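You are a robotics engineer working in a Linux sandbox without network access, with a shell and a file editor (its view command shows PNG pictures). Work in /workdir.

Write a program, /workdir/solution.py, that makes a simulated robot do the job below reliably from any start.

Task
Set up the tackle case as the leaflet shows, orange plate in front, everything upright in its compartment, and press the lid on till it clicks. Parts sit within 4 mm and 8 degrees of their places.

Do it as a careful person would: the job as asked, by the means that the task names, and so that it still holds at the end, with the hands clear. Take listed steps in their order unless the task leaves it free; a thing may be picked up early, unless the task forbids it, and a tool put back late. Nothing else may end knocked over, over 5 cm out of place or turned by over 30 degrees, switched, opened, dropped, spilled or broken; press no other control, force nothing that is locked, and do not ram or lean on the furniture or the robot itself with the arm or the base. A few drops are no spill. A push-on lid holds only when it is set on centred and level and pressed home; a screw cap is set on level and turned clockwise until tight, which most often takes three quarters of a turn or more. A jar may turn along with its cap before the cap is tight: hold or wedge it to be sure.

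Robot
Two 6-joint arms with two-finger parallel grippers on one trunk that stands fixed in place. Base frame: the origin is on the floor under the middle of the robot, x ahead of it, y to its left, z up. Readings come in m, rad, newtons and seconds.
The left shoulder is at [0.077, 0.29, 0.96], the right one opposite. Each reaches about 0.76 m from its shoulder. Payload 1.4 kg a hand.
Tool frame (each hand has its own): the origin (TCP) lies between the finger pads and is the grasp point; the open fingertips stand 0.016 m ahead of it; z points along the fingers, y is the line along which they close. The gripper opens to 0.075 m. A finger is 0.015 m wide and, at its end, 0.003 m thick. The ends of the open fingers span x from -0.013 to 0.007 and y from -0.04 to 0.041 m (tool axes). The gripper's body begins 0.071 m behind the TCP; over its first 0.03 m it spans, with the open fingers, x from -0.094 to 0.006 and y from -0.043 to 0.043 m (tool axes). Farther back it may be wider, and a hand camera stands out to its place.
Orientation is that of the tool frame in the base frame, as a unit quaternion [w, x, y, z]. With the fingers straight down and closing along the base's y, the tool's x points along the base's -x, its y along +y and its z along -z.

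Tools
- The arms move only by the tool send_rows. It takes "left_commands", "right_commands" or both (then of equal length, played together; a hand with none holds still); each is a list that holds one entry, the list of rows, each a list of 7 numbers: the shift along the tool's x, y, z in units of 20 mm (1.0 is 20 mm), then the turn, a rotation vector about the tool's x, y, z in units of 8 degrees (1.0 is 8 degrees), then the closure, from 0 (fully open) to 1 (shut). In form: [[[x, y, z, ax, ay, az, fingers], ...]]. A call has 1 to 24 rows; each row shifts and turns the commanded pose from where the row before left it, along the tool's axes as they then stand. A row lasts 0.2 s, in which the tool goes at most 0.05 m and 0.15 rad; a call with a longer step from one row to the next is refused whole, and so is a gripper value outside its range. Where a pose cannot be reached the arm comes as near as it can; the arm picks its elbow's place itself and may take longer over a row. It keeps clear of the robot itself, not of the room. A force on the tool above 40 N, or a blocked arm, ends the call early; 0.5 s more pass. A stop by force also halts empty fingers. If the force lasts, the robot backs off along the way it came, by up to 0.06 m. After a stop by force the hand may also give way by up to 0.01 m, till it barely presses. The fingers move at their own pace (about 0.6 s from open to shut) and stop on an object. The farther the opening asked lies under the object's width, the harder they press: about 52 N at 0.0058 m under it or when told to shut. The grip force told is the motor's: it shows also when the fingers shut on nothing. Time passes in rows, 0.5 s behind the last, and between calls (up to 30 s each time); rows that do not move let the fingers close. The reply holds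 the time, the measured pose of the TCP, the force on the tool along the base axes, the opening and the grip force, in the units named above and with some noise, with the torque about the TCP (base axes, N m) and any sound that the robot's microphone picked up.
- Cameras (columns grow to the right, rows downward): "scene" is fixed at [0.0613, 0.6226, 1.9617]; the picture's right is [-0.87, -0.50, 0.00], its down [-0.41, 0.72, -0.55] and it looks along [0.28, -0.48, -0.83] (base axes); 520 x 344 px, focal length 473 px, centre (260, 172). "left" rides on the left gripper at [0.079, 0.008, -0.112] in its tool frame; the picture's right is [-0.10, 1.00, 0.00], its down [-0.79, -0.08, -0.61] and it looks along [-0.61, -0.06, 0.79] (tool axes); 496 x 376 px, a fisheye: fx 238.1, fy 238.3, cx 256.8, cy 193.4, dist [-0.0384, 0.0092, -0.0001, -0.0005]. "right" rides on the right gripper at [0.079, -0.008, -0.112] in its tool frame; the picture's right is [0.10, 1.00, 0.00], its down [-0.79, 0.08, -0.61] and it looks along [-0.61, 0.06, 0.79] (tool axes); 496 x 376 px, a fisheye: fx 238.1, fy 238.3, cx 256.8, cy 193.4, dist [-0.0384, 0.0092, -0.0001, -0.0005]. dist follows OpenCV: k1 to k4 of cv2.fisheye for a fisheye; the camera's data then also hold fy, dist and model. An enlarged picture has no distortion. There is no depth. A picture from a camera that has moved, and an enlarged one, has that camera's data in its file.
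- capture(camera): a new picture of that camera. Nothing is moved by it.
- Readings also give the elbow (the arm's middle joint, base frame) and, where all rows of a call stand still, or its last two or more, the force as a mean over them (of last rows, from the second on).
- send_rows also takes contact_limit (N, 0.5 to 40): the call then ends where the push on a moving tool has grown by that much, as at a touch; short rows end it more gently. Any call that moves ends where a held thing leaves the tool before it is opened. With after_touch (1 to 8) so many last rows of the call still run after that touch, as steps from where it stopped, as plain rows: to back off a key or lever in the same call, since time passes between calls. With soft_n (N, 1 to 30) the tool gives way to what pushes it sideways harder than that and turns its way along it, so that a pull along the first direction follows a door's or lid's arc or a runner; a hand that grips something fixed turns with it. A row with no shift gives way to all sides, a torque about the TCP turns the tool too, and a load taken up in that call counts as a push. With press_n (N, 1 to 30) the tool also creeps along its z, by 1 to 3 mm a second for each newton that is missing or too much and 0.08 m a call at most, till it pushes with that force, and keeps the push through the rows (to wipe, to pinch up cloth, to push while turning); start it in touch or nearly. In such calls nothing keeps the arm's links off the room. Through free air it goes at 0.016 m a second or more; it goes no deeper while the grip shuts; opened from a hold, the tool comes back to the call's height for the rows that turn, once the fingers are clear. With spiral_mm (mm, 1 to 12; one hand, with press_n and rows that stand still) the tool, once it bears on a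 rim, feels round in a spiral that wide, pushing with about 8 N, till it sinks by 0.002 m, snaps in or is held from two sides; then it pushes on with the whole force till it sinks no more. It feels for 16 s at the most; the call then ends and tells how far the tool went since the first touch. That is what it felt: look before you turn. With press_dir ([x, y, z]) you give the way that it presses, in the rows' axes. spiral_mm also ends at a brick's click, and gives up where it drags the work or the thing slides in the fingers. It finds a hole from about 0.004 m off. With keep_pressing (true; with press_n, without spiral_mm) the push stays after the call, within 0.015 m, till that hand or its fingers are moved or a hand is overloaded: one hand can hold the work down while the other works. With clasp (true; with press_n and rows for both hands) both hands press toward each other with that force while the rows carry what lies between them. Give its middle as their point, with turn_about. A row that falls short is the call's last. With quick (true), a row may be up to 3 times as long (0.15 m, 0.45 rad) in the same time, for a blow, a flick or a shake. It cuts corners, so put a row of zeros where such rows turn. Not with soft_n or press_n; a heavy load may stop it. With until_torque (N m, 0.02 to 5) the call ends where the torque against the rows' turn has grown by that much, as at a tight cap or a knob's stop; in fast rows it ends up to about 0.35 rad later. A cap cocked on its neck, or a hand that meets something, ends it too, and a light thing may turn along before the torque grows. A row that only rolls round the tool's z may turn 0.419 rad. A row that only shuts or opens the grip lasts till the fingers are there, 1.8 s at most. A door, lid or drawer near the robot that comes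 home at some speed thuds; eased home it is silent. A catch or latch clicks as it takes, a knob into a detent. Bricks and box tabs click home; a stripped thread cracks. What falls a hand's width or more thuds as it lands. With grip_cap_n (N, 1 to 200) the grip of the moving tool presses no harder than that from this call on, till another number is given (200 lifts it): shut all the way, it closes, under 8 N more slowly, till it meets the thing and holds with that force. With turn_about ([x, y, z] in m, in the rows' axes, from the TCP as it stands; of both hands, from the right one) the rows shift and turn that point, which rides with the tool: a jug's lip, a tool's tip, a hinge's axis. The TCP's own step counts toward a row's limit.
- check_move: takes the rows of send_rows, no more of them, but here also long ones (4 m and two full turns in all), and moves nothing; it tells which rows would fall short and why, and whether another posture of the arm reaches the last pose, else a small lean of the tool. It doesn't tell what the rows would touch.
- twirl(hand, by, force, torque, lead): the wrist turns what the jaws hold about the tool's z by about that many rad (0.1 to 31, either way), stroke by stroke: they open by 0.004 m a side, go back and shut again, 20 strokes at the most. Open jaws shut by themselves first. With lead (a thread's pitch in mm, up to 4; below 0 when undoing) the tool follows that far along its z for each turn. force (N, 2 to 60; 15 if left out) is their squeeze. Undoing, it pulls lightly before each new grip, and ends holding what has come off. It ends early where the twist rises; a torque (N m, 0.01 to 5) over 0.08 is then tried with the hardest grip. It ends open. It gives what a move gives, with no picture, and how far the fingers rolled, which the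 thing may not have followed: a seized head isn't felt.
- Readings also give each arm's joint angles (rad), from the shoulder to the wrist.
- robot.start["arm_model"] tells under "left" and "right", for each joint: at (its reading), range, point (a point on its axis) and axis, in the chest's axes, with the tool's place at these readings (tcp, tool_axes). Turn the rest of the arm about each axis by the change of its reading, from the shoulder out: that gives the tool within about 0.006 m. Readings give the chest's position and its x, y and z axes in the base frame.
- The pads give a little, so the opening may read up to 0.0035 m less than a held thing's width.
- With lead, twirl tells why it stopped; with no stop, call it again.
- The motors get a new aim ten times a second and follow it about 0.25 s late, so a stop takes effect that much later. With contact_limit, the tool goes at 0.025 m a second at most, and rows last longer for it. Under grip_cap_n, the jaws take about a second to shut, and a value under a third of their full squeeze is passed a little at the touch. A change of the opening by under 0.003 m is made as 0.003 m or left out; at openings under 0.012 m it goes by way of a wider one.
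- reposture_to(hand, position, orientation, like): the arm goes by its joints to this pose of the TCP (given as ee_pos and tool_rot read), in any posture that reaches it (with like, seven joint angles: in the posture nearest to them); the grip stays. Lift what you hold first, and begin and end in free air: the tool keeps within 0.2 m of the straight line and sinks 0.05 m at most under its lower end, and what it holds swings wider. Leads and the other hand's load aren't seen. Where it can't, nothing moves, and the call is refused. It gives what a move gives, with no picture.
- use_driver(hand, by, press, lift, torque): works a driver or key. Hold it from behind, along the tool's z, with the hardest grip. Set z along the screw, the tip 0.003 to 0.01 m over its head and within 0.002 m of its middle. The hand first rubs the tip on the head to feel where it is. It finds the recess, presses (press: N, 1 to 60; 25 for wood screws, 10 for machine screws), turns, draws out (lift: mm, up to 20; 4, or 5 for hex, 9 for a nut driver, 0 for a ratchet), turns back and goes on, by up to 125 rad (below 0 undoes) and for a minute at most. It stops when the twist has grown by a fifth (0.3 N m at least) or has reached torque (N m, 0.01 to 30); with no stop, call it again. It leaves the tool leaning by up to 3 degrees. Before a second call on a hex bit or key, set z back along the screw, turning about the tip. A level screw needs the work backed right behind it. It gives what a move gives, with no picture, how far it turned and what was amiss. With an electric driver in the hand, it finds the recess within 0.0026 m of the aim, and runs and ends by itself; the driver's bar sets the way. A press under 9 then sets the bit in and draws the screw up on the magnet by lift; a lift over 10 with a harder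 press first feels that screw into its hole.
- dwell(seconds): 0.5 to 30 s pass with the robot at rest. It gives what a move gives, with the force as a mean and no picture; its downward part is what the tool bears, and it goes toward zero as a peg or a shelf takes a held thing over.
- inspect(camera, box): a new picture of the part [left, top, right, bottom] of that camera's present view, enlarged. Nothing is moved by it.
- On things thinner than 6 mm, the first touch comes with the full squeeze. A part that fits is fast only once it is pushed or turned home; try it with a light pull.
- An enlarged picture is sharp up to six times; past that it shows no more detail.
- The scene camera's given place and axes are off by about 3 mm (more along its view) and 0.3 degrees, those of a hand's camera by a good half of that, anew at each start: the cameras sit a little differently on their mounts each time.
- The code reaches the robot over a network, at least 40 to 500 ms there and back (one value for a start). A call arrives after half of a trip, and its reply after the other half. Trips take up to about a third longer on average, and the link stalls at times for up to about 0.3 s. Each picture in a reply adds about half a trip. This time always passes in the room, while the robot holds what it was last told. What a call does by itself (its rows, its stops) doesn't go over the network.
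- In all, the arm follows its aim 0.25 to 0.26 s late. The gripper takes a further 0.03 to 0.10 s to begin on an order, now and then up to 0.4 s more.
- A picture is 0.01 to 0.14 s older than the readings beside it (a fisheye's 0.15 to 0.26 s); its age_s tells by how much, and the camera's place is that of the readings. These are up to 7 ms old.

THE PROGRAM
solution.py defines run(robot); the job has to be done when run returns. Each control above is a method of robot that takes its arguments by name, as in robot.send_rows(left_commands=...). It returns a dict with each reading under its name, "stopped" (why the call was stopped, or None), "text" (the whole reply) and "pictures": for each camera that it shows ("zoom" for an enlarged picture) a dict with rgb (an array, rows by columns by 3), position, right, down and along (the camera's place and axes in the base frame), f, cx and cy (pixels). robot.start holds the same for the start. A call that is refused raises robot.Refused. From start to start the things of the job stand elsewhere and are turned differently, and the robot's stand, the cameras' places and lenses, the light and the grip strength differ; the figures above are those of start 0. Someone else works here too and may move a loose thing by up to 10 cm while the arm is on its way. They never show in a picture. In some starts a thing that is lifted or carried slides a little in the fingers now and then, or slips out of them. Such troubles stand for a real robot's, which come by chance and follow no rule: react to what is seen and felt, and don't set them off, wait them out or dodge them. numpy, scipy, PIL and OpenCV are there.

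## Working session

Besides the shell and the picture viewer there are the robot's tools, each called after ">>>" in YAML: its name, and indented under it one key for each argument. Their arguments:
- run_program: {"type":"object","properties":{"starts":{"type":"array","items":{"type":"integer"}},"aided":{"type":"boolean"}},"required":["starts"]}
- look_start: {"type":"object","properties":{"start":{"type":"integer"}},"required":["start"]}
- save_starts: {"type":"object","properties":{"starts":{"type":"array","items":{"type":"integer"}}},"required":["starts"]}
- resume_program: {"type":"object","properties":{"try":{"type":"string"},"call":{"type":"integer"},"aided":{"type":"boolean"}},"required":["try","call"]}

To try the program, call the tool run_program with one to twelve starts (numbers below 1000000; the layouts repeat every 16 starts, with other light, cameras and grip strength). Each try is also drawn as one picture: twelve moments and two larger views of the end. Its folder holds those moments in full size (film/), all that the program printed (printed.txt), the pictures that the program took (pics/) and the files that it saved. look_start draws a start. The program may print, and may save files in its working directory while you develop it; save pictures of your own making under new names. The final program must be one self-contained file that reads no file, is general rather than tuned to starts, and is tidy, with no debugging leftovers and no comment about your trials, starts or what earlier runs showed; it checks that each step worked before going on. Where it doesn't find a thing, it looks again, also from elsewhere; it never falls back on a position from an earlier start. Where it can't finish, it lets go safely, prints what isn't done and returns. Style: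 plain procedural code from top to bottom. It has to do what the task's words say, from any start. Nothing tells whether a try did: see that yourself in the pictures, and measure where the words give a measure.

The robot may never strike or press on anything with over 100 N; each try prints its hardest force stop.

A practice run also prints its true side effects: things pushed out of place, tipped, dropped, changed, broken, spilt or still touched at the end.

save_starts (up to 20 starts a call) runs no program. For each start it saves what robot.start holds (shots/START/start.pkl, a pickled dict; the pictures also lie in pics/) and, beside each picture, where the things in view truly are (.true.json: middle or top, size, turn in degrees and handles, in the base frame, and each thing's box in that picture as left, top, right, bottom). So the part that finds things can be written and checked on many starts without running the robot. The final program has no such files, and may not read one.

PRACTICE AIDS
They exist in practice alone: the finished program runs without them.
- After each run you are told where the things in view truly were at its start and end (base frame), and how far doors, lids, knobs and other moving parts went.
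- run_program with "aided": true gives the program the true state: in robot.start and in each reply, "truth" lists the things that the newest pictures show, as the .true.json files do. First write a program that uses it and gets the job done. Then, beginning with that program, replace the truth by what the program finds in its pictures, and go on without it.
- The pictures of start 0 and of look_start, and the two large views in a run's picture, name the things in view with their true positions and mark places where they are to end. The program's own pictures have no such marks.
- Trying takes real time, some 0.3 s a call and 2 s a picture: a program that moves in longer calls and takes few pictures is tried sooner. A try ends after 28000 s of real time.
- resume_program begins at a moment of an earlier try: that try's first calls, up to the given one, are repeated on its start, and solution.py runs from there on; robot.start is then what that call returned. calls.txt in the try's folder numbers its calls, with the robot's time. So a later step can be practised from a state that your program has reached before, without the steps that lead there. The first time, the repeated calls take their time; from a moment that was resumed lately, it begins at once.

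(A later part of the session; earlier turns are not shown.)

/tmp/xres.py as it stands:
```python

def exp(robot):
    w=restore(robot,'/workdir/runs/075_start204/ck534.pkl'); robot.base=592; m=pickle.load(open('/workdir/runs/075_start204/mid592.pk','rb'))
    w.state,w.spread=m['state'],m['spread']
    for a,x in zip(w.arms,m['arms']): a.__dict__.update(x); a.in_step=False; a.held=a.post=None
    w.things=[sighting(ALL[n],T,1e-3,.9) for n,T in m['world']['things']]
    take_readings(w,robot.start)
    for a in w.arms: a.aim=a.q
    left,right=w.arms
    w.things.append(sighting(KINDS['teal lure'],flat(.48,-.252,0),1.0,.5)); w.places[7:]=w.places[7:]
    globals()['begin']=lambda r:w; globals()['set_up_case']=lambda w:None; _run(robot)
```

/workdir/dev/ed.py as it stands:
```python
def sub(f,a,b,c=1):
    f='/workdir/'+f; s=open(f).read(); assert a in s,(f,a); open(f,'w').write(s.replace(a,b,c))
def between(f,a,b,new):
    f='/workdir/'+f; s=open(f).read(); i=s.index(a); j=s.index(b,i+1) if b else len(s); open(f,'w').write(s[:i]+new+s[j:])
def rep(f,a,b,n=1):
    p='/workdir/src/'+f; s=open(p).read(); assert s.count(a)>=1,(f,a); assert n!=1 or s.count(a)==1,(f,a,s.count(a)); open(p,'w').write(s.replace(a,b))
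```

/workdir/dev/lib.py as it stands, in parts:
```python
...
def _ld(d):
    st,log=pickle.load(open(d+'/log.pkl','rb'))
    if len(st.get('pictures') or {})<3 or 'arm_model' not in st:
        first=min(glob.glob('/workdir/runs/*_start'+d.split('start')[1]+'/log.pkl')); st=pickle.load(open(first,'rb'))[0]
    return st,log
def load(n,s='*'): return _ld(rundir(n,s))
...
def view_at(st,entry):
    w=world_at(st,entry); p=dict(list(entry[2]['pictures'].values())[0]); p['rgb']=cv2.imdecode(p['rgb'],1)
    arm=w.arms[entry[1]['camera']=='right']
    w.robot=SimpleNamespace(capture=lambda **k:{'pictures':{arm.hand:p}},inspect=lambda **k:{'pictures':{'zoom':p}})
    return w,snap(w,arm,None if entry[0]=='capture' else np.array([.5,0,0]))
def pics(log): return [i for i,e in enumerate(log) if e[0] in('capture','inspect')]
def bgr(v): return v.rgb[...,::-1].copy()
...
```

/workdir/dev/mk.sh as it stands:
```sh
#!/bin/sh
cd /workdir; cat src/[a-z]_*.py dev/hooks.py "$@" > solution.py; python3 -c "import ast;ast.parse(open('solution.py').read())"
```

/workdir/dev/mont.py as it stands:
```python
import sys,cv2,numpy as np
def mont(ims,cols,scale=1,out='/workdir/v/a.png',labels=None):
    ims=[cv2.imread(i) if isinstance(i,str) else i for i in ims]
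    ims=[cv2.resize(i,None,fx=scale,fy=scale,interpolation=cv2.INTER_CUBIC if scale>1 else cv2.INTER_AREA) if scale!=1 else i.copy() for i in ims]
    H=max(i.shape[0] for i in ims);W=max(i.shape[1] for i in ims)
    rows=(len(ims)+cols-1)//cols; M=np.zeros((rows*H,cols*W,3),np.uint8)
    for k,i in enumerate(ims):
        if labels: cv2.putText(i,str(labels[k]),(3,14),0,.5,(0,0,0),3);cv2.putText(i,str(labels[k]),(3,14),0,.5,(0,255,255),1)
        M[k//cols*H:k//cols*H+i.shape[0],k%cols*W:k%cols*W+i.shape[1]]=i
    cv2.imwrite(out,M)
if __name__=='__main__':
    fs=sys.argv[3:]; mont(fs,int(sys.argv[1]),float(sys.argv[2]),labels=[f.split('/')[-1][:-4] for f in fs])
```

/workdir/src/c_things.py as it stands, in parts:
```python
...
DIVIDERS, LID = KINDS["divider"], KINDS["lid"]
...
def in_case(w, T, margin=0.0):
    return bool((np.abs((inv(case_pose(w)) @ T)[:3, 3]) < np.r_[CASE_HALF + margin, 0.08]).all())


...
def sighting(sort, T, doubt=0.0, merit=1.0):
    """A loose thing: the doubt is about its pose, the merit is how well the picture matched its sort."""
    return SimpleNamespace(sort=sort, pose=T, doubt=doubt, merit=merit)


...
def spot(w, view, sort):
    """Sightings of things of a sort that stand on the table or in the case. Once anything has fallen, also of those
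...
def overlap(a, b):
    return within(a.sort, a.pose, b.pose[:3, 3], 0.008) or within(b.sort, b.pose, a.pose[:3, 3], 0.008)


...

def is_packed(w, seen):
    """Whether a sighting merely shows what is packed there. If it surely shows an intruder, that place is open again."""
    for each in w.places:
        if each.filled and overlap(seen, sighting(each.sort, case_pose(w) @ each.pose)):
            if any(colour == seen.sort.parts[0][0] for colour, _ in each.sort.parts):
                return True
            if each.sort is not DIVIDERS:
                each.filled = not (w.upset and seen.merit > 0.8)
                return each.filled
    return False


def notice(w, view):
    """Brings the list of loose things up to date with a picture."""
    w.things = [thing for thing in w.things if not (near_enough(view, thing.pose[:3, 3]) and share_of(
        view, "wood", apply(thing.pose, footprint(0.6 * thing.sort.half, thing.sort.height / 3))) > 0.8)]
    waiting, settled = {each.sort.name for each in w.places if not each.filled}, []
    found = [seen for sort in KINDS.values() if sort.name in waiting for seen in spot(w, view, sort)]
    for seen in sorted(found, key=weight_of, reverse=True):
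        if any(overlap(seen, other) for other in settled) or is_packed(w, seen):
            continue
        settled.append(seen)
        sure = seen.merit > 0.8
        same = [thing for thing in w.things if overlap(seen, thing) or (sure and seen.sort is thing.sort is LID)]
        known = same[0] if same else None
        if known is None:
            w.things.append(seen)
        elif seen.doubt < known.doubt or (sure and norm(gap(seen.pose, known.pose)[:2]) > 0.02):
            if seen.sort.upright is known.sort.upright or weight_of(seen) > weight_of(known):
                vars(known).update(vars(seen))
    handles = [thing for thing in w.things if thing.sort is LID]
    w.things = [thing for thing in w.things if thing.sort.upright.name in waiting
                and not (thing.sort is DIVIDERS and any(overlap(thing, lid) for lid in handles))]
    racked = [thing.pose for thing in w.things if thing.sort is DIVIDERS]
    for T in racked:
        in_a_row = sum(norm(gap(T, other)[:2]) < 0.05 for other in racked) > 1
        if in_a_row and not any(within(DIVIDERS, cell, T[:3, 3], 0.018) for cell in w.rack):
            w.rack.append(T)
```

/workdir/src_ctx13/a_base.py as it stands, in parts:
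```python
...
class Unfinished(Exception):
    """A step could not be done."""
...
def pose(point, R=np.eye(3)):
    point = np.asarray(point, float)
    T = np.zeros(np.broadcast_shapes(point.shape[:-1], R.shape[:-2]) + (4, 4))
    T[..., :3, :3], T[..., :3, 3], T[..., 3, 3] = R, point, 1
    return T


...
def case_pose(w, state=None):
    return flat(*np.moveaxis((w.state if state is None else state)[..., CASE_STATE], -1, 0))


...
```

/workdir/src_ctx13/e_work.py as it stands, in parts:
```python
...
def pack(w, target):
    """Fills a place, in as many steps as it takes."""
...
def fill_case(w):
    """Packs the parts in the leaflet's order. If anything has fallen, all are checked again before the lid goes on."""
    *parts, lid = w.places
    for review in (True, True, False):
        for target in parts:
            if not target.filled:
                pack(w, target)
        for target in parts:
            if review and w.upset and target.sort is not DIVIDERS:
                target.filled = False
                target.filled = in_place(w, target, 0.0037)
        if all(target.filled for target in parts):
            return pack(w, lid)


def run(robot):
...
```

```bash
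cd /workdir; cat src/a_base.py
```

```text
"""Sets up the tackle case as the leaflet shows and presses its lid on.

Lengths are in metres. The world frame is the robot's base frame, raised so that the table top is z = 0.
The case frame has x towards the back row (the orange plate is at -x) and y to the left.
"""
from itertools import islice, product
from types import SimpleNamespace

import cv2
import numpy as np
from scipy import ndimage
from scipy.spatial.transform import Rotation

DEG = np.pi / 180
inv = np.linalg.inv
norm = np.linalg.norm


class Unfinished(Exception):
    """A step could not be done."""


class Slipped(Exception):
    """What a hand held has left its fingers; the argument is its arm."""


# ---------------------------------------------------------------- poses

def about(axis, angle):
    """Rotation matrices about a coordinate axis."""
    angle = np.asarray(angle, float)
    R = np.zeros(angle.shape + (3, 3))
    i, j = (axis + 1) % 3, (axis + 2) % 3
    R[..., axis, axis] = 1
    R[..., i, i] = R[..., j, j] = np.cos(angle)
    R[..., j, i], R[..., i, j] = np.sin(angle), -np.sin(angle)
    return R


def pose(point, R=np.eye(3)):
    point = np.asarray(point, float)
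    T = np.zeros(np.broadcast_shapes(point.shape[:-1], R.shape[:-2]) + (4, 4))
    T[..., :3, :3], T[..., :3, 3], T[..., 3, 3] = R, point, 1
    return T


def flat(x, y, yaw=0.0, z=0.0):
    """Pose of something that stands level."""
    return pose(np.stack(np.broadcast_arrays(x, y, z), -1), about(2, yaw))


def nudge(step):
    """Pose from a shift and a rotation vector."""
    step = np.array(step, float)
    return pose(step[..., :3], Rotation.from_rotvec(step[..., 3:]).as_matrix())


def offset(T):
    """Shift and rotation vector of a pose."""
    return np.concatenate([T[..., :3, 3], Rotation.from_matrix(T[..., :3, :3]).as_rotvec()], -1)


def gap(A, B):
    """Shift and turn from B to A, in world axes."""
    turn = Rotation.from_matrix(A[..., :3, :3] @ B[:3, :3].T).as_rotvec()
    return np.concatenate([A[..., :3, 3] - B[:3, 3], turn], -1)


def apart(A, B, shift, turn):
    """Whether two poses differ by more than that shift or turn."""
    return np.any(np.abs(gap(A, B)) > np.repeat([shift, turn], 3), -1)


def apply(T, points):
    return points @ np.swapaxes(T[..., :3, :3], -1, -2) + T[..., None, :3, 3]


def raised(T, height):
    return pose([0, 0, height]) @ T


def heading(T):
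    return np.arctan2(T[..., 1, 0], T[..., 0, 0])


def wrap(angle, period=2 * np.pi):
    return (angle + period / 2) % period - period / 2


def attitude(yaw, lean, tip=0.0):
    """Tool axes: the fingers point down, lean towards yaw and close across it."""
    return about(2, yaw) @ about(0, tip) @ about(1, np.pi - np.asarray(lean))


def grid(*axes):
    return np.stack(np.meshgrid(*axes, indexing="ij"), -1).reshape(-1, len(axes))


# ---------------------------------------------------------------- arms

JOINTS = [0, 1, 3, 4, 5, 6]
JOINT_ZERO = np.array([0, 0, 0, 0, np.pi / 2, 0])
JOINT_LOW = np.array([-1.6, -1.0, 0.42, -1.41, -1.35, -1.93])
JOINT_HIGH = np.array([1.6, 1.9, 2.8, 1.41, 1.35, 1.93])
FRICTION_LAG = np.array([0.0042, 0.014, 0.0075, 0.006, 0.0065, 0.006])
BIAS_LIMIT = np.array([0.009, 0.025, 0.025, 0.017, 0.009, 0.009])
FULL_OPENING = 0.075
TABLE_GUESS = 0.74
BACKLASH = np.array([0.0027, 0.0002, 0.0009, 0.001, 0.0003, 0.0011])
TYPICAL_SAG = np.array([0.025, 0.019, 0.031])

# Why an arm is not where it is read: joint offsets, sag, the stand of its base, the seat of its camera, and
# a rest that wanders with the posture. One Kalman filter holds these for both arms, and the case's x, y, yaw.
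OFFSETS, SAG, STAND, MOUNT, WANDER = slice(0, 6), slice(6, 9), slice(9, 15), slice(15, 21), slice(21, 27)
ERROR_SPREAD = 0.001 * np.array([9, 11, 9, 45, 22, 40, 8, 8, 8, 14, 3, 1, 3, 9, 0.1,
                                 1.1, 1.1, 2.8, 2.2, 2.2, 2.2, 0.6, 0.6, 0.6, 1.2, 1.2, 1.2])
CASE_STATE = slice(54, 57)


def read_pose(reply, hand):
    turn = Rotation.from_quat(np.roll(reply[hand + "_tool_rot"], -1))
    return pose(reply[hand + "_ee_pos"], turn.as_matrix())


def camera_pose(picture):
    axes = np.stack([picture["right"], picture["down"], picture["along"]], 1)
    return pose(picture["position"], Rotation.from_matrix(axes).as_matrix())


def make_arm(start, hand):
    """Link lengths and camera mount of one arm, from the robot's own description."""
    model = start["arm_model"][hand]
    side = 1 if hand == "left" else -1
    sign = np.array([-side, 1, 1, 1, -side, -side])
    point = np.array(model["point"])[JOINTS]
    at = (np.array(model["at"])[JOINTS] - JOINT_ZERO) * sign
    axis = np.array(model["axis"][5])
    wrist = point[4] + axis * ((point[5] - point[4]) @ axis)
    bones = np.diff([point[1], point[2], point[3], wrist], axis=0)
    links = norm(bones, axis=1)
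    mount = inv(read_pose(start, hand)) @ camera_pose(start["pictures"][hand])
    return SimpleNamespace(
        hand=hand, side=side, sign=sign, links=links, mount=mount,
        base=np.r_[point[0, :2], point[1, 2]] + start["chest position"], jut=norm(point[1, :2] - point[0, :2]),
        crook=at[2] - np.arccos(bones[0] @ bones[1] / links[0] / links[1]),
        tcp=np.array(model["tool_axes"]) @ (model["tcp"] - wrist), lens=start["pictures"][hand],
        errors=np.arange(27) + 27 * (side < 0), q=at, aim=at, bias=np.zeros(6),
        link=at, way=np.zeros(6), closure=0.0, width=FULL_OPENING, in_step=False, held=None, cast=0, post=None)


def link_angles(arm, q):
    return np.cumsum(q[..., 1:4], -1) - [0, arm.crook, 0]


def forward(arm, q):
    """Tool pose at joint angles q."""
    angles = link_angles(arm, q)
    out, up = arm.jut + np.sin(angles) @ arm.links, np.cos(angles) @ arm.links
    R = about(2, q[..., 0]) @ about(1, angles[..., 2]) @ about(0, q[..., 4]) @ about(2, q[..., 5])
    wrist = arm.base + np.stack([out * np.cos(q[..., 0]), out * np.sin(q[..., 0]), up], -1)
    return pose(wrist + R @ arm.tcp, R)


def inverse(arm, T, least_elbow=0.0):
    """Joint angles for tool poses T. Rather than bend the elbow less than that, the tool falls short at its height."""
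    wrist = T[..., :3, 3] - T[..., :3, :3] @ arm.tcp - arm.base
    azimuth = np.arctan2(wrist[..., 1], wrist[..., 0])
    M = about(2, -azimuth) @ T[..., :3, :3]
    pitch = np.arctan2(M[..., 0, 2], M[..., 2, 2]) % (2 * np.pi)
    upper, fore, last = arm.links
    out = np.hypot(wrist[..., 0], wrist[..., 1]) - arm.jut - last * np.sin(pitch)
    up = wrist[..., 2] - last * np.cos(pitch)
    span = upper ** 2 + fore ** 2 + 2 * upper * fore * np.cos(np.maximum(least_elbow - arm.crook, 0))
    out = np.minimum(out, np.sqrt(np.maximum(span - up ** 2, 0)))
    bend = np.arccos(np.clip((out ** 2 + up ** 2 - upper ** 2 - fore ** 2) / (2 * upper * fore), -1, 1))
    shoulder = np.arctan2(out, up) - np.arctan2(fore * np.sin(bend), upper + fore * np.cos(bend))
    elbow = bend + arm.crook
    return np.stack([azimuth, shoulder, elbow, pitch - shoulder - elbow,
                     -np.arcsin(np.clip(M[..., 1, 2], -1, 1)), np.arctan2(M[..., 1, 0], M[..., 1, 1])], -1)


def joint_error(arm, q, way, errors):
    """True minus read joint angles, after moving that way."""
    levers = np.sin(link_angles(arm, q)) * (arm.links + [0, 0, 0.056]) @ np.tri(3)
    return errors[..., OFFSETS] + ((TYPICAL_SAG + errors[..., SAG]) * levers) @ np.eye(6)[1:4] - BACKLASH * way


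def stand(arm, errors):
    return pose(arm.base) @ nudge(errors[..., STAND]) @ pose(-arm.base)


def tool_pose(w, arm, state=None):
    """Where the tool truly is."""
    errors = (w.state if state is None else state)[..., arm.errors]
    q = arm.q + joint_error(arm, arm.q, arm.way, errors)
    return stand(arm, errors) @ forward(arm, q) @ nudge(errors[..., WANDER])


def eye_pose(w, arm, state=None):
    """Where the hand's camera truly is."""
    errors = (w.state if state is None else state)[..., arm.errors]
    return tool_pose(w, arm, state) @ arm.mount @ nudge(errors[..., MOUNT])


def joints_for(w, arm, T, way=0):
    """Joint readings at which the tool truly is at T."""
    errors = w.state[arm.errors]
    q = inverse(arm, inv(stand(arm, errors)) @ T @ inv(nudge(errors[WANDER])))
    return q - joint_error(arm, q - errors[OFFSETS], way, errors)


def case_pose(w, state=None):
    return flat(*np.moveaxis((w.state if state is None else state)[..., CASE_STATE], -1, 0))


def loosen_case(w, shift, turn):
    """Admits that the case may have moved by about that much."""
    w.spread[CASE_STATE, CASE_STATE] += np.diag([shift, shift, turn]) ** 2


def correct(w, misses, noise):
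    """Kalman update that brings misses(state) towards zero; misses takes a stack of states."""
    state = w.state
    for _ in range(3):
        miss, H = slopes(misses, state)
        gain = w.spread @ H.T @ inv(H @ w.spread @ H.T + noise)
        state = w.state - gain @ (miss + H @ (w.state - state))
    keep = np.eye(len(state)) - gain @ H
    w.state, w.spread = state, keep @ w.spread @ keep.T + gain @ noise @ gain.T


def slopes(function, x):
    values = function(np.vstack([x, x + 1e-6 * np.eye(len(x))]))
    return values[0], (values[1:] - values[0]).T / 1e-6


def note_posture(w, arm, q, tool):
    """Takes joint readings, refined by the finer reading of the tool's pose."""
    miss, J = slopes(lambda q: gap(forward(arm, q), tool) * np.repeat([1, 0.25], 3), q)
    q = q - np.linalg.solve(J.T @ J + 0.0003 * np.eye(6), J.T @ miss)
    keep, wander = np.exp(-norm(q - arm.q) / 1.5), arm.errors[WANDER]
    w.state[wander] *= keep
    w.spread[wander] *= keep
    w.spread[:, wander] *= keep
    w.spread[wander, wander] += (1 - keep ** 2) * ERROR_SPREAD[WANDER] ** 2
    arm.q, arm.link = q, np.clip(arm.link, q - BACKLASH, q + BACKLASH)
    arm.way = (q - arm.link) / BACKLASH


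def take_readings(w, reply):
    for arm in w.arms:
        q = (np.array(reply[arm.hand + "_joint angles"])[JOINTS] - JOINT_ZERO) * arm.sign
        note_posture(w, arm, q, read_pose(reply, arm.hand))
        arm.width = reply[arm.hand + "_gripper_width"]


def begin(robot):
    """All that is known of the world, w. It is upset once anything has fallen. It grows restless, and varies its
    choices, as a step is repeated. The table reaches from edge to back."""
    arms = [make_arm(robot.start, hand) for hand in ("left", "right")]
    w = SimpleNamespace(
        robot=robot, arms=arms, places=leaflet(), things=[], rack=[], tried=[], heard="",
        upset=False, restless=0, random=np.random.default_rng(0), edge=0.24, back=None, middle=None, stand=None,
        state=np.zeros(57), spread=np.diag(np.r_[ERROR_SPREAD, ERROR_SPREAD, 0.1, 0.1, 1]) ** 2)
    heights = [arm.errors[STAND][2] for arm in arms]
    w.state[heights] = -TABLE_GUESS
    w.spread[np.ix_(heights, heights)] += 0.003 ** 2
    take_readings(w, robot.start)
    return w


# ---------------------------------------------------------------- motion

def send(w, arm, aims, rest=1, **options):
    """Commands the arm through joint aims, then rests some rows. Tells whether it ran to the end."""
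    rows, T = [], forward(arm, arm.aim)
    for aim in np.clip(aims, JOINT_LOW, JOINT_HIGH):
        step = gap(forward(arm, aim), T)
        stride = np.clip(0.25 * (min(aim[2], arm.aim[2]) - arm.crook), 0.04, 0.125)
        count = int(max(norm(step[:3]) / 0.042, norm(step[3:]) / 0.125, abs(aim[2] - arm.aim[2]) / stride)) + 1
        for U in forward(arm, np.linspace(arm.aim, aim, count + 1)[1:]):
            rows.append([*(offset(inv(T) @ U) / np.repeat([0.02, 8 * DEG], 3)), arm.closure])
            T = U
        arm.aim = aim
    rows += [[0] * 6 + [arm.closure]] * rest
    for part in np.array_split(np.array(rows, float), (len(rows) + 23) // 24):
        reply = w.robot.send_rows(**{arm.hand + "_commands": [part.tolist()]}, **options)
        take_readings(w, reply)
        w.heard += reply.get("heard") or ""
        stopped = reply["stopped"] or "out of reach" in reply["text"] or arm.q[2] < arm.crook
        if stopped:
            for each in w.arms:
                each.aim, each.in_step = each.q, False
        if arm.held and arm.width < arm.held.sort.thinnest:
            raise Slipped(arm)
        if stopped:
            return False
    return True


def drive(w, arm, path, free, **options):
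    """Runs the joints through a path, aiming past their friction. A move in free air teaches the aims' bias."""
    aims, last, way = [], arm.q, np.zeros(6)
    for q in path:
        moves = np.abs(q - last) > 0.0005
        reverses = moves & (way * (q - last) < 0)
        arm.link = np.where(reverses, np.clip(arm.link, last - BACKLASH, last + BACKLASH), arm.link)
        way, last = np.where(moves, np.sign(q - last), way), np.where(moves, q, last)
        aims.append(q + arm.bias + way * FRICTION_LAG)
    done = send(w, arm, aims, **options)
    if done and free:
        short = np.abs(way) * np.clip(path[-1] - arm.q, -0.02, 0.02)
        arm.bias = np.clip(arm.bias + 0.22 * short, -BIAS_LIMIT, BIAS_LIMIT)
    return done


def glide(w, arm, *targets, pace=0.03, free=True, **options):
    """Moves the tool in straight lines through true poses. A load that is level at both ends stays level."""
    path, start = [], arm.q
    for T in targets:
        goal = joints_for(w, arm, T, arm.way)
        goal = np.clip(joints_for(w, arm, T, np.where(np.abs(goal - start) > 0.001, np.sign(goal - start), arm.way)),
                       JOINT_LOW, JOINT_HIGH)
        A, B = forward(arm, start), forward(arm, goal)
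        length = max(norm(B[:3, 3] - A[:3, 3]), 0.3 * np.abs(goal - start).max())
        share = np.sin(np.linspace(0, np.pi / 2, int(1.4 * length / pace) + 3)[1:])[:, None]
        joints = start + share * (goal - start)
        poses = forward(arm, joints)
        poses[:, :3, 3] = A[:3, 3] + share * (B - A)[:3, 3]
        if arm.held:
            first, up = (A @ arm.held.pose)[:3, 2], (poses @ arm.held.pose)[:, :3, 2]
            levelling = Rotation.from_rotvec(np.cross(up, first + share * (up[-1] - first)))
            poses[:, :3, :3] = levelling.as_matrix() @ poses[:, :3, :3]
        path += list(inverse(arm, poses, np.minimum(joints[:, 2], 1.0)))
        start = goal
    return drive(w, arm, path, free, **options)


def inch(w, arm, T, slack=0.0004, pace=0.006, free=True, **options):
    """A short move to a true pose. A joint that would gain less than slack stays at rest, held by its friction."""
    need = joints_for(w, arm, T, arm.way) - arm.q
    J = slopes(lambda q: gap(forward(arm, q), forward(arm, arm.q)) * np.repeat([1, 0.06], 3), arm.q)[1]
    chosen = grid(*[[0, 1]] * 6)
    steps = np.linalg.pinv(J * chosen[:, None]) @ J @ need * chosen
    step = steps[np.argmin((((steps - need) @ J.T) ** 2).sum(1) + slack ** 2 * chosen.sum(1))]
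    play = BACKLASH * (np.sign(step) - arm.way) * (step != 0)
    share = np.linspace(0, 1, int(norm(J[:3] @ step) / pace) + 2)[1:, None]
    return drive(w, arm, arm.q + play + share * step, free, **options)


def get_in_step(w, arm):
    """Rows are relative, so after a stop the command is pinned to a known pose again. Needs free air.
    An elbow that has snapped through comes back when the arm rises with its wrist bent to the stop."""
    for _ in range(4):
        if arm.q[2] < arm.crook:
            send(w, arm, [np.r_[arm.q[0], 0.75, 0.9, JOINT_HIGH[3], arm.q[4:]]])
    if not arm.in_step:
        arm.aim = np.clip(arm.q, JOINT_LOW + 0.05, JOINT_HIGH - 0.05)
        T = forward(arm, arm.aim)
        like = np.insert(arm.aim * arm.sign + JOINT_ZERO, 2, 0)
        turn = np.roll(Rotation.from_matrix(T[:3, :3]).as_quat(), 1)
        take_readings(w, w.robot.reposture_to(hand=arm.hand, position=T[:3, 3].tolist(),
                                              orientation=turn.tolist(), like=like.tolist()))
        arm.in_step = True


def set_opening(w, arm, width):
    """Moves the fingers to that opening, with the joints left at rest, and waits until they are there."""
    arm.closure = float(np.clip(1 - width / FULL_OPENING, 0, 1))
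    for _ in range(4):
        send(w, arm, [arm.q + arm.bias if arm.in_step else arm.aim])
        if abs(arm.width - width) < 0.002:
            break


def squeeze(w, arm, force):
    """Shuts the fingers with that force and returns the opening."""
    arm.closure = 1.0
    send(w, arm, [arm.aim], rest=3, grip_cap_n=force)
    return arm.width
```

```bash
cd /workdir; for d in runs/077_*; do echo $d; grep -n -A6 "INJECT lid" $d/printed.txt | cut -c1-150 | head -24; done; grep -l "SLIP" runs/0[4-7]*/printed.txt | wc -l
```

```text
runs/077_start213
runs/077_start214
runs/077_start215
runs/077_start216
runs/077_start217
runs/077_start218
runs/077_start219
runs/077_start220
0
```

```bash
cd /workdir; cat dev/sum.sh; cat dev/hooks.py | head -90; ls runs/077_start214
```

```text
#!/bin/sh
for d in /workdir/runs/$1_*; do echo "$(basename $d): snap $(grep -c 'heard: snap' $d/notes.txt) lidtries $(grep -c 'pack lid' $d/notes.txt) slips $(grep -c SLIP $d/notes.txt) aside $(grep -c ' aside ' $d/notes.txt) pull $(grep -c ' pull ' $d/notes.txt) packs $(grep -c ' pack ' $d/notes.txt) stops $(grep -c STOP $d/notes.txt) moved $(grep -c MOVED $d/notes.txt) heard: $(grep -o 'heard: .*' $d/notes.txt | sort | uniq -c | tr '\n' ' ')"; done


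# ================= dev hooks
import pickle, time, traceback
np.set_printoptions(precision=3,suppress=True,linewidth=220)
class Tap:
    def __init__(s,robot): s.r=robot; s.start=robot.start; s.Refused=robot.Refused; s.log=[]; s.w=None; s.truth=robot.start.get('truth'); s.npic=0
    def __getattr__(s,name):
        def f(**k):
            t0=time.time(); r=getattr(s.r,name)(**k); r2=dict(r); r2['wall']=(t0,time.time())
            if r.get('pictures'):
                s.npic+=1; r2['pictures']={c:{**p,'rgb':cv2.imencode('.png',p['rgb'])[1]} for c,p in r['pictures'].items()}
            if 'truth' in r: s.truth=r['truth']
            if r.get('stopped'): note('STOP',r['stopped'])
            for l in r.get('text','').split('\n'):
                if any(x in l for x in('sound','click','thud','hear')): note('TEXT',l)
            w=s.w
            if w is not None and r.get('pictures'): r2['world']=pickle.dumps(dict(things=[(t.sort.name,t.pose) for t in w.things],filled=[p.filled for p in w.places],held=[a.held and (a.held.sort.name,a.held.pose) for a in w.arms]))
            s.log.append((name,k,r2,None if w is None else dict(state=w.state.copy(),**({'spread':w.spread.copy()} if r.get('pictures') else {}),arms=[{k:getattr(a,k) for k in('q','aim','way','width','cast','closure')} for a in w.arms]))); return r
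        return f
    def save(s): pickle.dump((s.start,s.log),open('log.pkl','wb'))
def at(p,yaw=0,lean=0,tip=0): return pose(p,attitude(yaw*DEG,lean*DEG,tip*DEG))
_begin=begin
def begin(robot):
    w=_begin(robot); robot.w=w; return w
_run=globals().get('run')
def run(robot):
    t=TAP[0]=Tap(robot)
    try: (globals().get('exp') or _run)(t)
    except Exception: print(traceback.format_exc()[-1500:])
    finally: t.save(); open('notes.txt','w').write('\n'.join(NOTES))
def tru(robot,name): return [t for t in robot.truth if name in t['name']]
def rel(w,arm,T):
    "thing pose in case frame, mm/deg"
    o=offset(inv(case_pose(w))@T); return np.r_[o[:3]*1000,o[3:]/DEG].round(1)
def quick_cal(w,arms):
    w.state[CASE_STATE]=[.55,-.05,0]
    for a in w.arms: get_in_step(w,a); glide(w,a,at([.30,.42*a.side,.24],10*a.side,12))
    for a in arms:
        s=a.side; glide(w,a,at([.46,.08*s,.25],-25*s,17)); balance(w,a); vs=[snap(w,a)]; ok=[spot_case(w,vs[0])]
        for yaw,lean,h,dx,dy in((-50*s,22,.17,-.06,.05),(15*s,25,.16,-.08,0),(-20*s,40,.2,0,.04)):
            P=w.state[CASE_STATE]; glide(w,a,at([min(P[0]+dx,.48 if lean<30 else .56),np.clip(P[1]*s+dy,0,1)*s,h],yaw,lean)); vs.append(snap(w,a)); ok.append(track_case(w,vs[-1]))
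        seat_camera(w,a,vs); print('cal',ok,w.state[CASE_STATE])
        if a is not arms[-1]: glide(w,a,at([.30,.42*s,.24],10*s,12))
def last(robot): return robot.log[-1][2]
NOTES=[]; TAP=[None]
def note(*a):
    NOTES.append(f"{len(TAP[0].log) if TAP[0] else 0} "+' '.join(np.array2string(x,precision=3 if np.abs(x).max()<1.0 else 1,suppress_small=True) if isinstance(x,np.ndarray) else f'{x:.4g}' if isinstance(x,float) else str(x) for x in a))

import io
ALL={s.name:s for s in [*KINDS.values(),*FALLEN,CROSSWISE_DIVIDER,*WAISTS.values()]}
ALL.update({k.split(',')[0].replace('85','90').replace('84','90').replace('116','105'):v for k,v in list(ALL.items())})
class _P(pickle.Pickler):
    def persistent_id(s,o):
        if isinstance(o,Tap): return 'robot'
        if isinstance(o,SimpleNamespace) and ALL.get(getattr(o,'name',None)) is o: return o.name
def checkpoint(w):
    n=len(TAP[0].log)+TAP[0].__dict__.get('base',0); _P(open(f'ck{n}.pkl','wb')).dump(w); note('CK',n)
def restore(robot,path):
    u=type('U',(pickle.Unpickler,),{'persistent_load':lambda s,k: robot if k=='robot' else ALL[k]})
    w=robot.w=u(open(path,'rb')).load(); robot.base=int(path.split('ck')[-1][:-4]); robot.start0=True; return w

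def true_case(truth):
    c=[t for t in truth if 'case' in t['name']]
    if not c: return None
    T=flat(*c[0]['centre'][:2],(c[0]['yaw']+90)*DEG)@pose([.0015,0,0]); P=np.array([p.pose[:2,3] for p in leaflet()[:6]])
    D=np.array([t['centre'][:2] for t in truth if t['name']=='divider' and t['centre'][2]<.764]).reshape(-1,2)
    if len(D)>2:
        L=apply(inv(T),np.c_[D,0*D[:,0]])[:,:2]; k=norm(L[:,None]-P,axis=2).argmin(1); P=P[k]
        A=np.zeros((len(D),2,3)); A[:,0,0]=A[:,1,1]=1; A[:,0,2]=-P[:,1]; A[:,1,2]=P[:,0]; A=A.reshape(-1,3)
        x=np.linalg.solve(A.T@A+np.diag([1,1,.005]),A.T@(L-P).ravel()); T=T@flat(*x)
    return T
def true_miss(target,truth=None):
    truth=truth or TAP[0].truth; C=truth and true_case(truth)
    if C is None: return None
    G=C@target.pose; t=min((t for t in truth if target.sort.name.split()[-1] in t['name']),key=lambda t:norm(t['centre'][:2]-G[:2,3]),default=None)
    if t is None: return None
    o=offset(inv(G)@flat(*t['centre'][:2],t['yaw']*DEG)); return np.r_[o[:2]*1000,o[5]/DEG*(target.sort.symmetry>0),t['tilt']].round(1)
calls.txt
ck1017.pkl
ck207.pkl
ck245.pkl
ck292.pkl
ck326.pkl
ck359.pkl
ck392.pkl
ck425.pkl
ck495.pkl
ck533.pkl
ck579.pkl
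ck624.pkl
ck659.pkl
ck694.pkl
ck732.pkl
ck767.pkl
ck858.pkl
ck899.pkl
film
film.png
log.pkl
notes.txt
pics
printed.txt
solution.py
```

```bash
cd /workdir; for d in runs/077_*; do echo $d; grep -A8 "INJECT lid" $d/notes.txt | cut -c1-150 | head -20; done; grep -c "pack lid" runs/0[5-7]*/notes.txt | grep -v ":[01]$"
```

```text
runs/077_start213
runs/077_start214
947 INJECT lid 3 8
949 SLIP [ 0.479 -0.498  0.112]
955 pack lid ('right', array([ 0.503, -0.509]), np.float64(0.1), 10)
959 measure 0.75 0.78 1
962 measure 0.76 0.77 1
965 sunk [ 0.1 -0.  -0.8 -3.6 -6.4 -1.9]
966 width 0.0136
972 measure 0.71 0.48 0.96
972 grip [-1.5  1.3  1.7  0.1  0.1 31.7]
runs/077_start215
runs/077_start216
runs/077_start217
runs/077_start218
1035 INJECT lid 2 0
1037 SLIP [ 0.745 -0.39   0.091]
1043 pack lid None
1043 aside lid [ 0.744 -0.392] ('right', array([ 0.48 , -0.579]), np.float64(2.4))
1047 measure 0.99 0.68 1
1050 measure 0.98 0.66 0.81
1053 sunk [ 2.7 -0.4  0.1  0.1  5.2  2.5]
1054 width 0.0136
1063 measure 0.86 0.4 1
runs/077_start219
runs/077_start220
1004 INJECT lid 2 1
1006 SLIP [ 0.533 -0.46   0.104]
1012 pack lid ('right', array([ 0.528, -0.458]), np.float64(0.1), 10)
1017 measure 0.96 0.78 0.93
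1020 measure 0.98 0.77 0.9
1023 sunk [-0.2 -0.5 -0.2 -2.3  3.  -3.8]
1024 width 0.0136
1031 measure 0.94 0.47 0.98
1031 grip [-0.7 -0.4  0.3 -0.1 -0.1 -3.7]
runs/056_start136/notes.txt:2
runs/056_start137/notes.txt:2
runs/056_start138/notes.txt:4
runs/058_start136/notes.txt:2
runs/067_start154/notes.txt:3
runs/067_start158/notes.txt:2
runs/068_start154/notes.txt:3
runs/070_start166/notes.txt:2
runs/070_start167/notes.txt:5
runs/070_start169/notes.txt:2
runs/071_start170/notes.txt:2
runs/073_start180/notes.txt:2
runs/073_start181/notes.txt:2
runs/073_start182/notes.txt:3
runs/073_start183/notes.txt:4
runs/073_start185/notes.txt:2
runs/073_start199/notes.txt:4
runs/075_start201/notes.txt:3
runs/075_start202/notes.txt:2
runs/075_start212/notes.txt:4
runs/077_start214/notes.txt:3
runs/077_start218/notes.txt:4
runs/077_start220/notes.txt:2
```

```bash
cd /workdir/dev; python3 - <<'E'
from ed import *
between('src/c_things.py','def is_packed(w, seen):','def notice(w, view):','''def is_packed(w, seen):
    """Whether a sighting merely shows what is packed there. After a fall it may be a stray part instead;
    the place that such a part has taken is open again."""
    for each in w.places:
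        if each.filled and seen.sort is not LID and overlap(seen, sighting(each.sort, case_pose(w) @ each.pose)):
            alike = any(colour == seen.sort.parts[0][0] for colour, _ in each.sort.parts)
            if alike or not w.upset or (seen.merit < 0.8 and each.sort is not DIVIDERS):
                return True
            each.filled = each.sort is DIVIDERS
    return False


''')
rep('a_base.py','from itertools import islice, product','from itertools import islice')
E
grep -n "def is_packed" -A32 ../src/c_things.py | head -50; cat lib.py; cat q51.py
```

```text
364:def is_packed(w, seen):
365-    """Whether a sighting merely shows what is packed there. After a fall it may be a stray part instead;
366-    the place that such a part has taken is open again."""
367-    for each in w.places:
368-        if each.filled and seen.sort is not LID and overlap(seen, sighting(each.sort, case_pose(w) @ each.pose)):
369-            alike = any(colour == seen.sort.parts[0][0] for colour, _ in each.sort.parts)
370-            if alike or not w.upset or (seen.merit < 0.8 and each.sort is not DIVIDERS):
371-                return True
372-            each.filled = each.sort is DIVIDERS
373-    return False
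374-
375-
376-def notice(w, view):
377-    """Brings the list of loose things up to date with a picture."""
378-    w.things = [thing for thing in w.things if not (near_enough(view, thing.pose[:3, 3]) and share_of(
379-        view, "wood", apply(thing.pose, footprint(0.6 * thing.sort.half, thing.sort.height / 3))) > 0.8)]
380-    waiting, settled = {each.sort.name for each in w.places if not each.filled}, []
381-    found = [seen for sort in KINDS.values() if sort.name in waiting for seen in spot(w, view, sort)]
382-    for seen in sorted(found, key=weight_of, reverse=True):
383-        if any(overlap(seen, other) for other in settled) or is_packed(w, seen):
384-            continue
385-        settled.append(seen)
386-        sure = seen.merit > 0.8
387-        same = [thing for thing in w.things if overlap(seen, thing) or (sure and seen.sort is thing.sort is LID)]
388-        known = same[0] if same else None
389-        if known is None:
390-            w.things.append(seen)
391-        elif seen.doubt < known.doubt or (sure and norm(gap(seen.pose, known.pose)[:2]) > 0.02):
392-            if seen.sort.upright is known.sort.upright or weight_of(seen) > weight_of(known):
393-                vars(known).update(vars(seen))
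394-    handles = [thing for thing in w.things if thing.sort is LID]
395-    w.things = [thing for thing in w.things if thing.sort.upright.name in waiting
396-                and not (thing.sort is DIVIDERS and any(overlap(thing, lid) for lid in handles))]
import sys,glob,pickle,json,time
sys.path.insert(0,'/workdir/dev')
for _f in sorted(glob.glob('/workdir/src/[a-z]_*.py')): exec(compile(open(_f).read(),_f,'exec'))
from mont import mont
def note(*a): pass
ALL={s.name:s for s in [*KINDS.values(),*FALLEN,CROSSWISE_DIVIDER,*WAISTS.values()]}
ALL.update({k.split(',')[0].replace('85','90').replace('84','90').replace('116','105'):v for k,v in list(ALL.items())})
np.set_printoptions(precision=3,suppress=True,linewidth=220)
def rundir(n,s='*'): return glob.glob(f'/workdir/runs/{int(n):03d}_start{s}')[0]
def _ld(d):
    st,log=pickle.load(open(d+'/log.pkl','rb'))
    if len(st.get('pictures') or {})<3 or 'arm_model' not in st:
        first=min(glob.glob('/workdir/runs/*_start'+d.split('start')[1]+'/log.pkl')); st=pickle.load(open(first,'rb'))[0]
    return st,log
def load(n,s='*'): return _ld(rundir(n,s))
def world_at(st,entry):
    w=begin(SimpleNamespace(start=st)); s=entry[3]; w.state=s['state'].copy() if len(s['state'])==57 else w.state
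    for a,d in zip(w.arms,s['arms']): a.__dict__.update(d); a.link=a.q-BACKLASH*a.way
    if 'spread' in s: w.spread=s['spread'].astype(float)
    if 'world' in entry[2]:
        d=pickle.loads(entry[2]['world']); w.things=[SimpleNamespace(sort=ALL[n],pose=T,doubt=1,merit=1) for n,T in d['things']]
        for p,f in zip(w.places,d['filled']): p.filled=f
        for a,h in zip(w.arms,d['held']): a.held=h and SimpleNamespace(sort=ALL[h[0]],pose=h[1])
    return w
def view_at(st,entry):
    w=world_at(st,entry); p=dict(list(entry[2]['pictures'].values())[0]); p['rgb']=cv2.imdecode(p['rgb'],1)
    arm=w.arms[entry[1]['camera']=='right']
    w.robot=SimpleNamespace(capture=lambda **k:{'pictures':{arm.hand:p}},inspect=lambda **k:{'pictures':{'zoom':p}})
    return w,snap(w,arm,None if entry[0]=='capture' else np.array([.5,0,0]))
def pics(log): return [i for i,e in enumerate(log) if e[0] in('capture','inspect')]
def bgr(v): return v.rgb[...,::-1].copy()
def dots(im,uv,c=(0,0,255),r=0):
    for u,v in np.asarray(uv).reshape(-1,2):
        if abs(u)<5000 and abs(v)<5000: cv2.circle(im,(int(u),int(v)),r,c,-1)
    return im
def logs(n): return [(int(d.split('start')[1]),*_ld(d)) for d in sorted(glob.glob(f'/workdir/runs/{int(n):03d}_*'))]
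def truth(s): return json.load(open(glob.glob(f'/workdir/shots/{s%16}/pics/*scene*.true.json')[0]))['things']

def replay(w,entry):
    """view of a logged picture inside an existing world w"""
    p=dict(list(entry[2]['pictures'].values())[0]); p['rgb']=cv2.imdecode(p['rgb'],1); h=int(entry[1]['camera']=='right'); arm=w.arms[h]; d=entry[3]['arms'][h]
    note_posture(w,arm,d['q'],forward(arm,d['q'])); arm.way=d['way']; arm.link=arm.q-BACKLASH*arm.way; arm.width=d['width']
    w.robot=SimpleNamespace(capture=lambda **k:{'pictures':{arm.hand:p}},inspect=lambda **k:{'pictures':{'zoom':p}})
    return snap(w,arm,None if entry[0]=='capture' else np.array([.5,0,0]))
def scatter(x,y,c,xr,yr,gx,gy,W=260,H=220):
    im=np.full((H,W,3),255,np.uint8); f=lambda a,b:(int((a-xr[0])/(xr[1]-xr[0])*W),int(H-(b-yr[0])/(yr[1]-yr[0])*H))
    for g in np.arange(np.ceil(xr[0]/gx)*gx,xr[1],gx): cv2.line(im,f(g,yr[0]),f(g,yr[1]),(120,)*3 if abs(g)<1e-9 else (220,)*3)
    for g in np.arange(np.ceil(yr[0]/gy)*gy,yr[1],gy): cv2.line(im,f(xr[0],g),f(xr[1],g),(120,)*3 if abs(g)<1e-9 else (220,)*3)
    C=cv2.applyColorMap((255*(c-np.min(c))/(np.ptp(c)+1e-9)).astype(np.uint8)[:,None],cv2.COLORMAP_JET)[:,0]
    for a,b,k in zip(x,y,C): cv2.circle(im,f(a,b),1,tuple(int(v) for v in k),-1)
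    cv2.rectangle(im,(0,0),(W-1,H-1),(0,0,0)); return im
_h=open('/workdir/dev/hooks.py').read(); exec(_h[_h.index('def true_case'):])
def ck(n,s,c=None):
    d=rundir(n,s); c=c or max(int(f.split('ck')[-1][:-4]) for f in glob.glob(d+'/ck*.pkl'))
    class U(pickle.Unpickler):
        def persistent_load(s,k): return None if k=='robot' else ALL[k]
    return U(open(f'{d}/ck{c}.pkl','rb')).load()
from lib import *
ims=[]
for s,calls in((215,(1045,1111,1129)),(217,(955,990,1036))):
    st,log=load(77,s); P=pics(log)
    for a in calls:
        i=max(p for p in P if p<a); w,v=view_at(st,log[i]); w.upset=True
        t=tint(v,'purple'); im=bgr(v); m=im.copy(); m[t>0]=(0,255,0)
        S=spot(w,v,KINDS['purple weight']); print(s,i+1,log[i][0],[(x.sort.name,(inv(case_pose(w))@x.pose)[:3,3].round(3),round(x.merit,2)) for x in S],[(t.sort.name,(inv(case_pose(w))@t.pose)[:3,3].round(3)) for t in w.things])
        if log[i][0]=='capture':
            c=project(v,apply(case_pose(w),np.array([[-.061,-.1 if s==215 else .1,.02]])))[0].astype(int); c=np.clip(c,50,[446,326])
            im,m=[cv2.resize(x[c[1]-50:c[1]+50,c[0]-50:c[0]+50],(496,496),interpolation=0) for x in(im,m)]
        ims+=[im,m]
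mont(ims,6,0.4)
```

```bash
cd /workdir/dev; python3 - <<'E'
from ed import *
rep('e_work.py','''            return pack(w, lid)
''','''            return pack(w, lid)
    raise Unfinished("the parts do not stay in their places")
''')
E
cat > q52.py <<'E'
from lib import *
n=0
for run in (75,73):
  for d in sorted(glob.glob(f'/workdir/runs/{run:03d}_*')):
    st,log=_ld(d)
    for i in pics(log):
        e=log[i]
        if e[0]!='capture' or 'world' not in e[2]: continue
        f=pickle.loads(e[2]['world'])
        if sum(f['filled'])<15 or any(f['held']): continue
        w,v=view_at(st,e)
        for p in w.places[:-1]: p.filled=True
        n+=1
        S=[(x.pose[:3,3].round(3),round(x.merit,2)) for x in spot(w,v,LID) if in_case(w,x.pose,.03)]
        if S: print(d[-8:],i,len(log),S)
print(n)
E
time python3 q52.py
```

```text
Traceback (most recent call last):
  File "/workdir/dev/q52.py", line 5, in <module>
    st,log=_ld(d)
           ^^^
NameError: name '_ld' is not defined

real	0m0.588s
user	0m0.599s
sys	0m0.082s
```

```bash
cd /workdir/dev; sed -i 's/st,log=_ld(d)/st,log=load(run,d.split("start")[1])/' q52.py; time python3 q52.py
```

```text
start212 851 892 [(array([0.452, 0.032, 0.042]), np.float64(0.84))]
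start180 930 963 [(array([0.461, 0.061, 0.041]), np.float64(0.98))]
start182 865 906 [(array([ 0.461, -0.073,  0.038]), np.float64(0.88))]
start182 868 906 [(array([ 0.461, -0.071,  0.036]), np.float64(0.97))]
146
real	0m13.050s
user	0m17.760s
sys	0m1.062s
```

```bash
cd /workdir; tail -n 32 runs/073_start182/notes.txt | cut -c1-140; echo; tail -n 22 runs/075_start212/notes.txt | cut -c1-140
```

```text
828 pack lid ('right', array([ 0.596, -0.552]), np.float64(2.9), 25)
832 measure 0.99 0.77 0.92
835 measure 0.94 0.75 0.98
838 sunk [-1.5 -1.2 -0.1  2.1 -5.8 -1.9]
839 width 0.0178
848 measure 0.93 0.49 0.81
848 grip [ 2.5  0.6 -0.  -1.3  1.  13.1]
853 over [ 1.4  0.  14.6 -1.4 -3.3  2.9]
855 over [ 0.7  0.1 14.5 -0.1 -0.8  3.4]
856 lid [ 0.5  0.2  7.2 -2.9  7.   1.4]
857 lid [  3.    1.8   2.5   9.1 -12.7   1.5]
858 pressed [  3.2   2.4   0.6  13.2 -14.    0.5]
859 pressed [ 2.7  4.8 -2.8 30.7 -9.4 -2.2]
860 pressed [  2.9   4.5  -1.4  36.8  17.4 -19.3]
864 up 0.034 [ -6.6 -11.1 -10.6]
866 pack lid ('right', array([ 0.452, -0.066]), np.float64(0.2), 15)
870 measure 0.93 0.73 0.93
870 pack lid ('right', array([ 0.46 , -0.071]), np.float64(0.1), 10)
874 measure 0.94 0.74 0.83
877 measure 0.93 0.77 0.95
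880 sunk [ 0.3  0.6  2.  -6.3 -3.6 -1.3]
881 width 0.0136
889 measure 0.89 0.49 0.87
889 grip [ 1.  -0.4 -2.3 -1.9  0.8 -8.6]
894 over [-1.2 -0.6 13.5 -0.8  2.1  1.8]
895 lid [-0.3 -0.1  7.9 -0.6  1.9  1.8]
896 lid [ 0.6  0.1  0.4 -4.   3.6  1.6]
897 pressed [ 1.7  0.5 -1.5 -2.8 -0.6 -1. ]
897 TEXT heard: snap
898 pressed [ 1.2  0.1 -4.5 -4.3  0.7 -1.4]
902 up 0.034 [-1.4 -1.  -4.9]
904 CK 904

841 pressed [ -0.6  -2.2   4.5 111.9 -48.5 -11.4]
845 up 0.034 [  7.1   3.4 -18.5]
847 pack lid ('left', array([0.457, 0.039]), np.float64(0.1), 20)
853 measure 0.97 0.62 0.72
853 pack lid ('left', array([0.452, 0.031]), np.float64(0.3), 25)
857 measure 0.96 0.72 0.79
860 measure 0.97 0.75 0.98
863 sunk [-0.6 -0.6 -1.4  1.2  0.5 -0.5]
864 width 0.0135
870 measure 1 0.47 0.85
870 grip [ 0.7  0.1  0.1  0.  -0.   4.3]
875 over [-1.4  1.  10.5  8.6  5.9  0.1]
877 over [-2.4  1.6 12.6  9.1  6.5  0.1]
879 over [-1.1  0.9 15.2  5.6 -0.9  1.7]
881 over [ 1.5 -0.5 16.6  0.7 -9.8  1.7]
883 over [  2.2  -0.9  16.6  -0.7 -11.8   1.6]
884 lid [-0.8  0.9  4.9  9.8  6.6  2.1]
885 lid [ 0.3 -0.3  0.3 -0.7 -5.7  1.2]
885 TEXT heard: snap
886 pressed [ 0.3 -0.5 -3.4 -2.8 -6.4  6.1]
890 up 0.034 [-8.8  6.3 -6.2]
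891 CK 891
```

```bash
cd /workdir/dev; python3 mid.py 77 217 950 "w.upset=True"; grep -A3 SLIP ../runs/077_start217/notes.txt | tail -5 | cut -c1-140; grep -A3 SLIP ../runs/077_start215/notes.txt | tail -5| cut -c1-140; grep -A3 SLIP ../runs/077_start216/notes.txt | tail -5| cut -c1-140
```

```text
606 closer [('teal lure', np.float64(0.98))]
606 pack teal lure ('left', array([0.546, 0.229]), np.float64(5.3), 30)
613 measure 0.97 0.83 0.98
--
950 SLIP [0.381 0.088 0.08 ]
--
1040 SLIP [ 0.412 -0.003  0.08 ]
1112 closer []
1130 closer []
1191 closer []
479 SLIP [0.447 0.095 0.081]
506 closer []
523 closer []
539 closer []
```

>>> resume_program:
  try: "077_start217"
  call: 950

```text
start 217: the program ran to its end; ended at 1616 s after 109 calls; force stops 0; side effects: none; picture: runs/078_start217/film.png
truly, at the start (base frame, m): tackle case middle [0.563, -0.063, 0.761], turned 98.0 degrees; divider middle [0.428, -0.272, 0.766], turned -94.0 degrees; divider middle [0.425, -0.308, 0.766], turned -94.0 degrees; divider middle [0.422, -0.344, 0.766], turned -94.0 degrees; divider middle [0.42, -0.38, 0.766], turned -94.0 degrees; divider middle [0.417, -0.416, 0.766], turned -94.0 degrees; divider middle [0.414, -0.452, 0.766], turned -94.0 degrees; gold jigging lure middle [0.729, 0.24, 0.748], turned -27.0 degrees; teal jigging lure middle [0.612, 0.133, 0.748], turned 178.0 degrees; green bait pot middle [0.581, 0.321, 0.752], turned 98.0 degrees; blue line spool middle [0.444, 0.367, 0.749], turned 95.0 degrees; blue line spool middle [0.387, -0.121, 0.749], turned 88.0 degrees; black bait pot middle [0.595, 0.201, 0.752], turned 66.0 degrees; red bobber middle [0.384, -0.008, 0.757], turned 1.0 degrees; yellow bobber middle [0.503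, 0.212, 0.757], turned 87.0 degrees; pink depth weight middle [0.453, 0.144, 0.755], turned 19.0 degrees
truly, at the end (base frame, m): tackle case middle [0.438, 0.021, 0.761], turned -92.0 degrees; divider middle [0.5, 0.018, 0.762], turned -92.0 degrees; divider middle [0.441, 0.089, 0.762], turned -92.0 degrees; divider middle [0.437, -0.048, 0.762], turned -92.0 degrees; divider middle [0.38, 0.091, 0.762], turned -92.0 degrees; divider middle [0.379, 0.023, 0.762], turned -92.0 degrees; divider middle [0.376, -0.046, 0.762], turned -92.0 degrees; gold jigging lure middle [0.502, 0.086, 0.752], turned -92.0 degrees; teal jigging lure middle [0.497, -0.051, 0.752], turned -92.0 degrees; green bait pot middle [0.443, 0.124, 0.756], turned 95.0 degrees; blue line spool middle [0.44, -0.013, 0.753], turned 74.0 degrees; blue line spool middle [0.443, 0.053, 0.753], turned 19.0 degrees; black bait pot middle [0.435, -0.083, 0.756], turned 85.0 degrees; red bobber middle [0.366, 0.106, 0.76], turned -18.0 degrees; yellow bobber middle [0.379, 0.057, 0.761], turned 40.0 degrees; pink depth weight middle [0.377, -0.011, 0.759], turned 34.0 degrees
Stopped: the purple weight could not be put in its place. Not in place: red bobber, purple weight, lid
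```

```bash
cd /workdir/dev; cut -c1-150 ../runs/078_start217/notes.txt | head -40; python3 - <<'E'
from lib import *
st,log=load(78,217); P=pics(log); Z=[i for i in P if log[i][0]=='inspect'][:3]
mont([bgr(view_at(st,log[i])[1]) for i in Z],3,0.8)
E
```

```text
0 CK 950
5 closer [('purple weight at 116, 0', np.float64(0.91))]
9 closer [('purple weight at 116, 0', np.float64(0.81))]
13 closer [('red bobber at 84, 0', np.float64(0.96))]
13 aside red bobber at 84, 0 [0.363 0.107] None
17 closer [('red bobber at 84, 0', np.float64(0.97))]
17 aside red bobber at 84, 0 [0.363 0.107] None
22 closer [('red bobber at 84, 0', np.float64(0.95))]
22 aside red bobber at 84, 0 [0.363 0.107] None
27 closer [('red bobber at 84, 0', np.float64(0.98))]
27 aside red bobber at 84, 0 [0.363 0.107] None
31 closer [('red bobber at 84, 0', np.float64(0.98))]
31 aside red bobber at 84, 0 [0.363 0.107] None
36 closer []
36 right purple weight at 116, 0 [0.385 0.122] 44 None
36 right purple weight at 116, 0 [0.385 0.122] 44 None
36 right purple weight at 116, 0 [0.385 0.122] 44 None
36 aside purple weight at 116, 0 [0.385 0.122] None
40 closer [('purple weight at 116, 0', np.float64(0.82))]
44 closer [('red bobber at 84, 0', np.float64(0.99))]
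44 aside red bobber at 84, 0 [0.363 0.107] None
48 closer [('red bobber at 84, 0', np.float64(0.96))]
48 aside red bobber at 84, 0 [0.363 0.107] None
53 closer [('red bobber at 84, 0', np.float64(0.98))]
53 aside red bobber at 84, 0 [0.363 0.107] None
58 closer [('red bobber at 84, 0', np.float64(1.0))]
58 aside red bobber at 84, 0 [0.363 0.107] None
62 closer [('red bobber at 84, 0', np.float64(0.94))]
62 aside red bobber at 84, 0 [0.363 0.107] None
68 closer [('red bobber at 84, 0', np.float64(0.93))]
68 aside red bobber at 84, 0 [0.363 0.107] None
73 closer [('red bobber at 84, 0', np.float64(0.96))]
73 aside red bobber at 84, 0 [0.363 0.106] None
77 closer [('red bobber at 84, 0', np.float64(0.95))]
77 aside red bobber at 84, 0 [0.363 0.107] None
81 closer [('red bobber at 84, 0', np.float64(0.99))]
81 aside red bobber at 84, 0 [0.363 0.107] None
85 closer [('red bobber at 84, 0', np.float64(0.94))]
85 aside red bobber at 84, 0 [0.363 0.107] None
89 closer [('red bobber at 84, 0', np.float64(0.65))]
```

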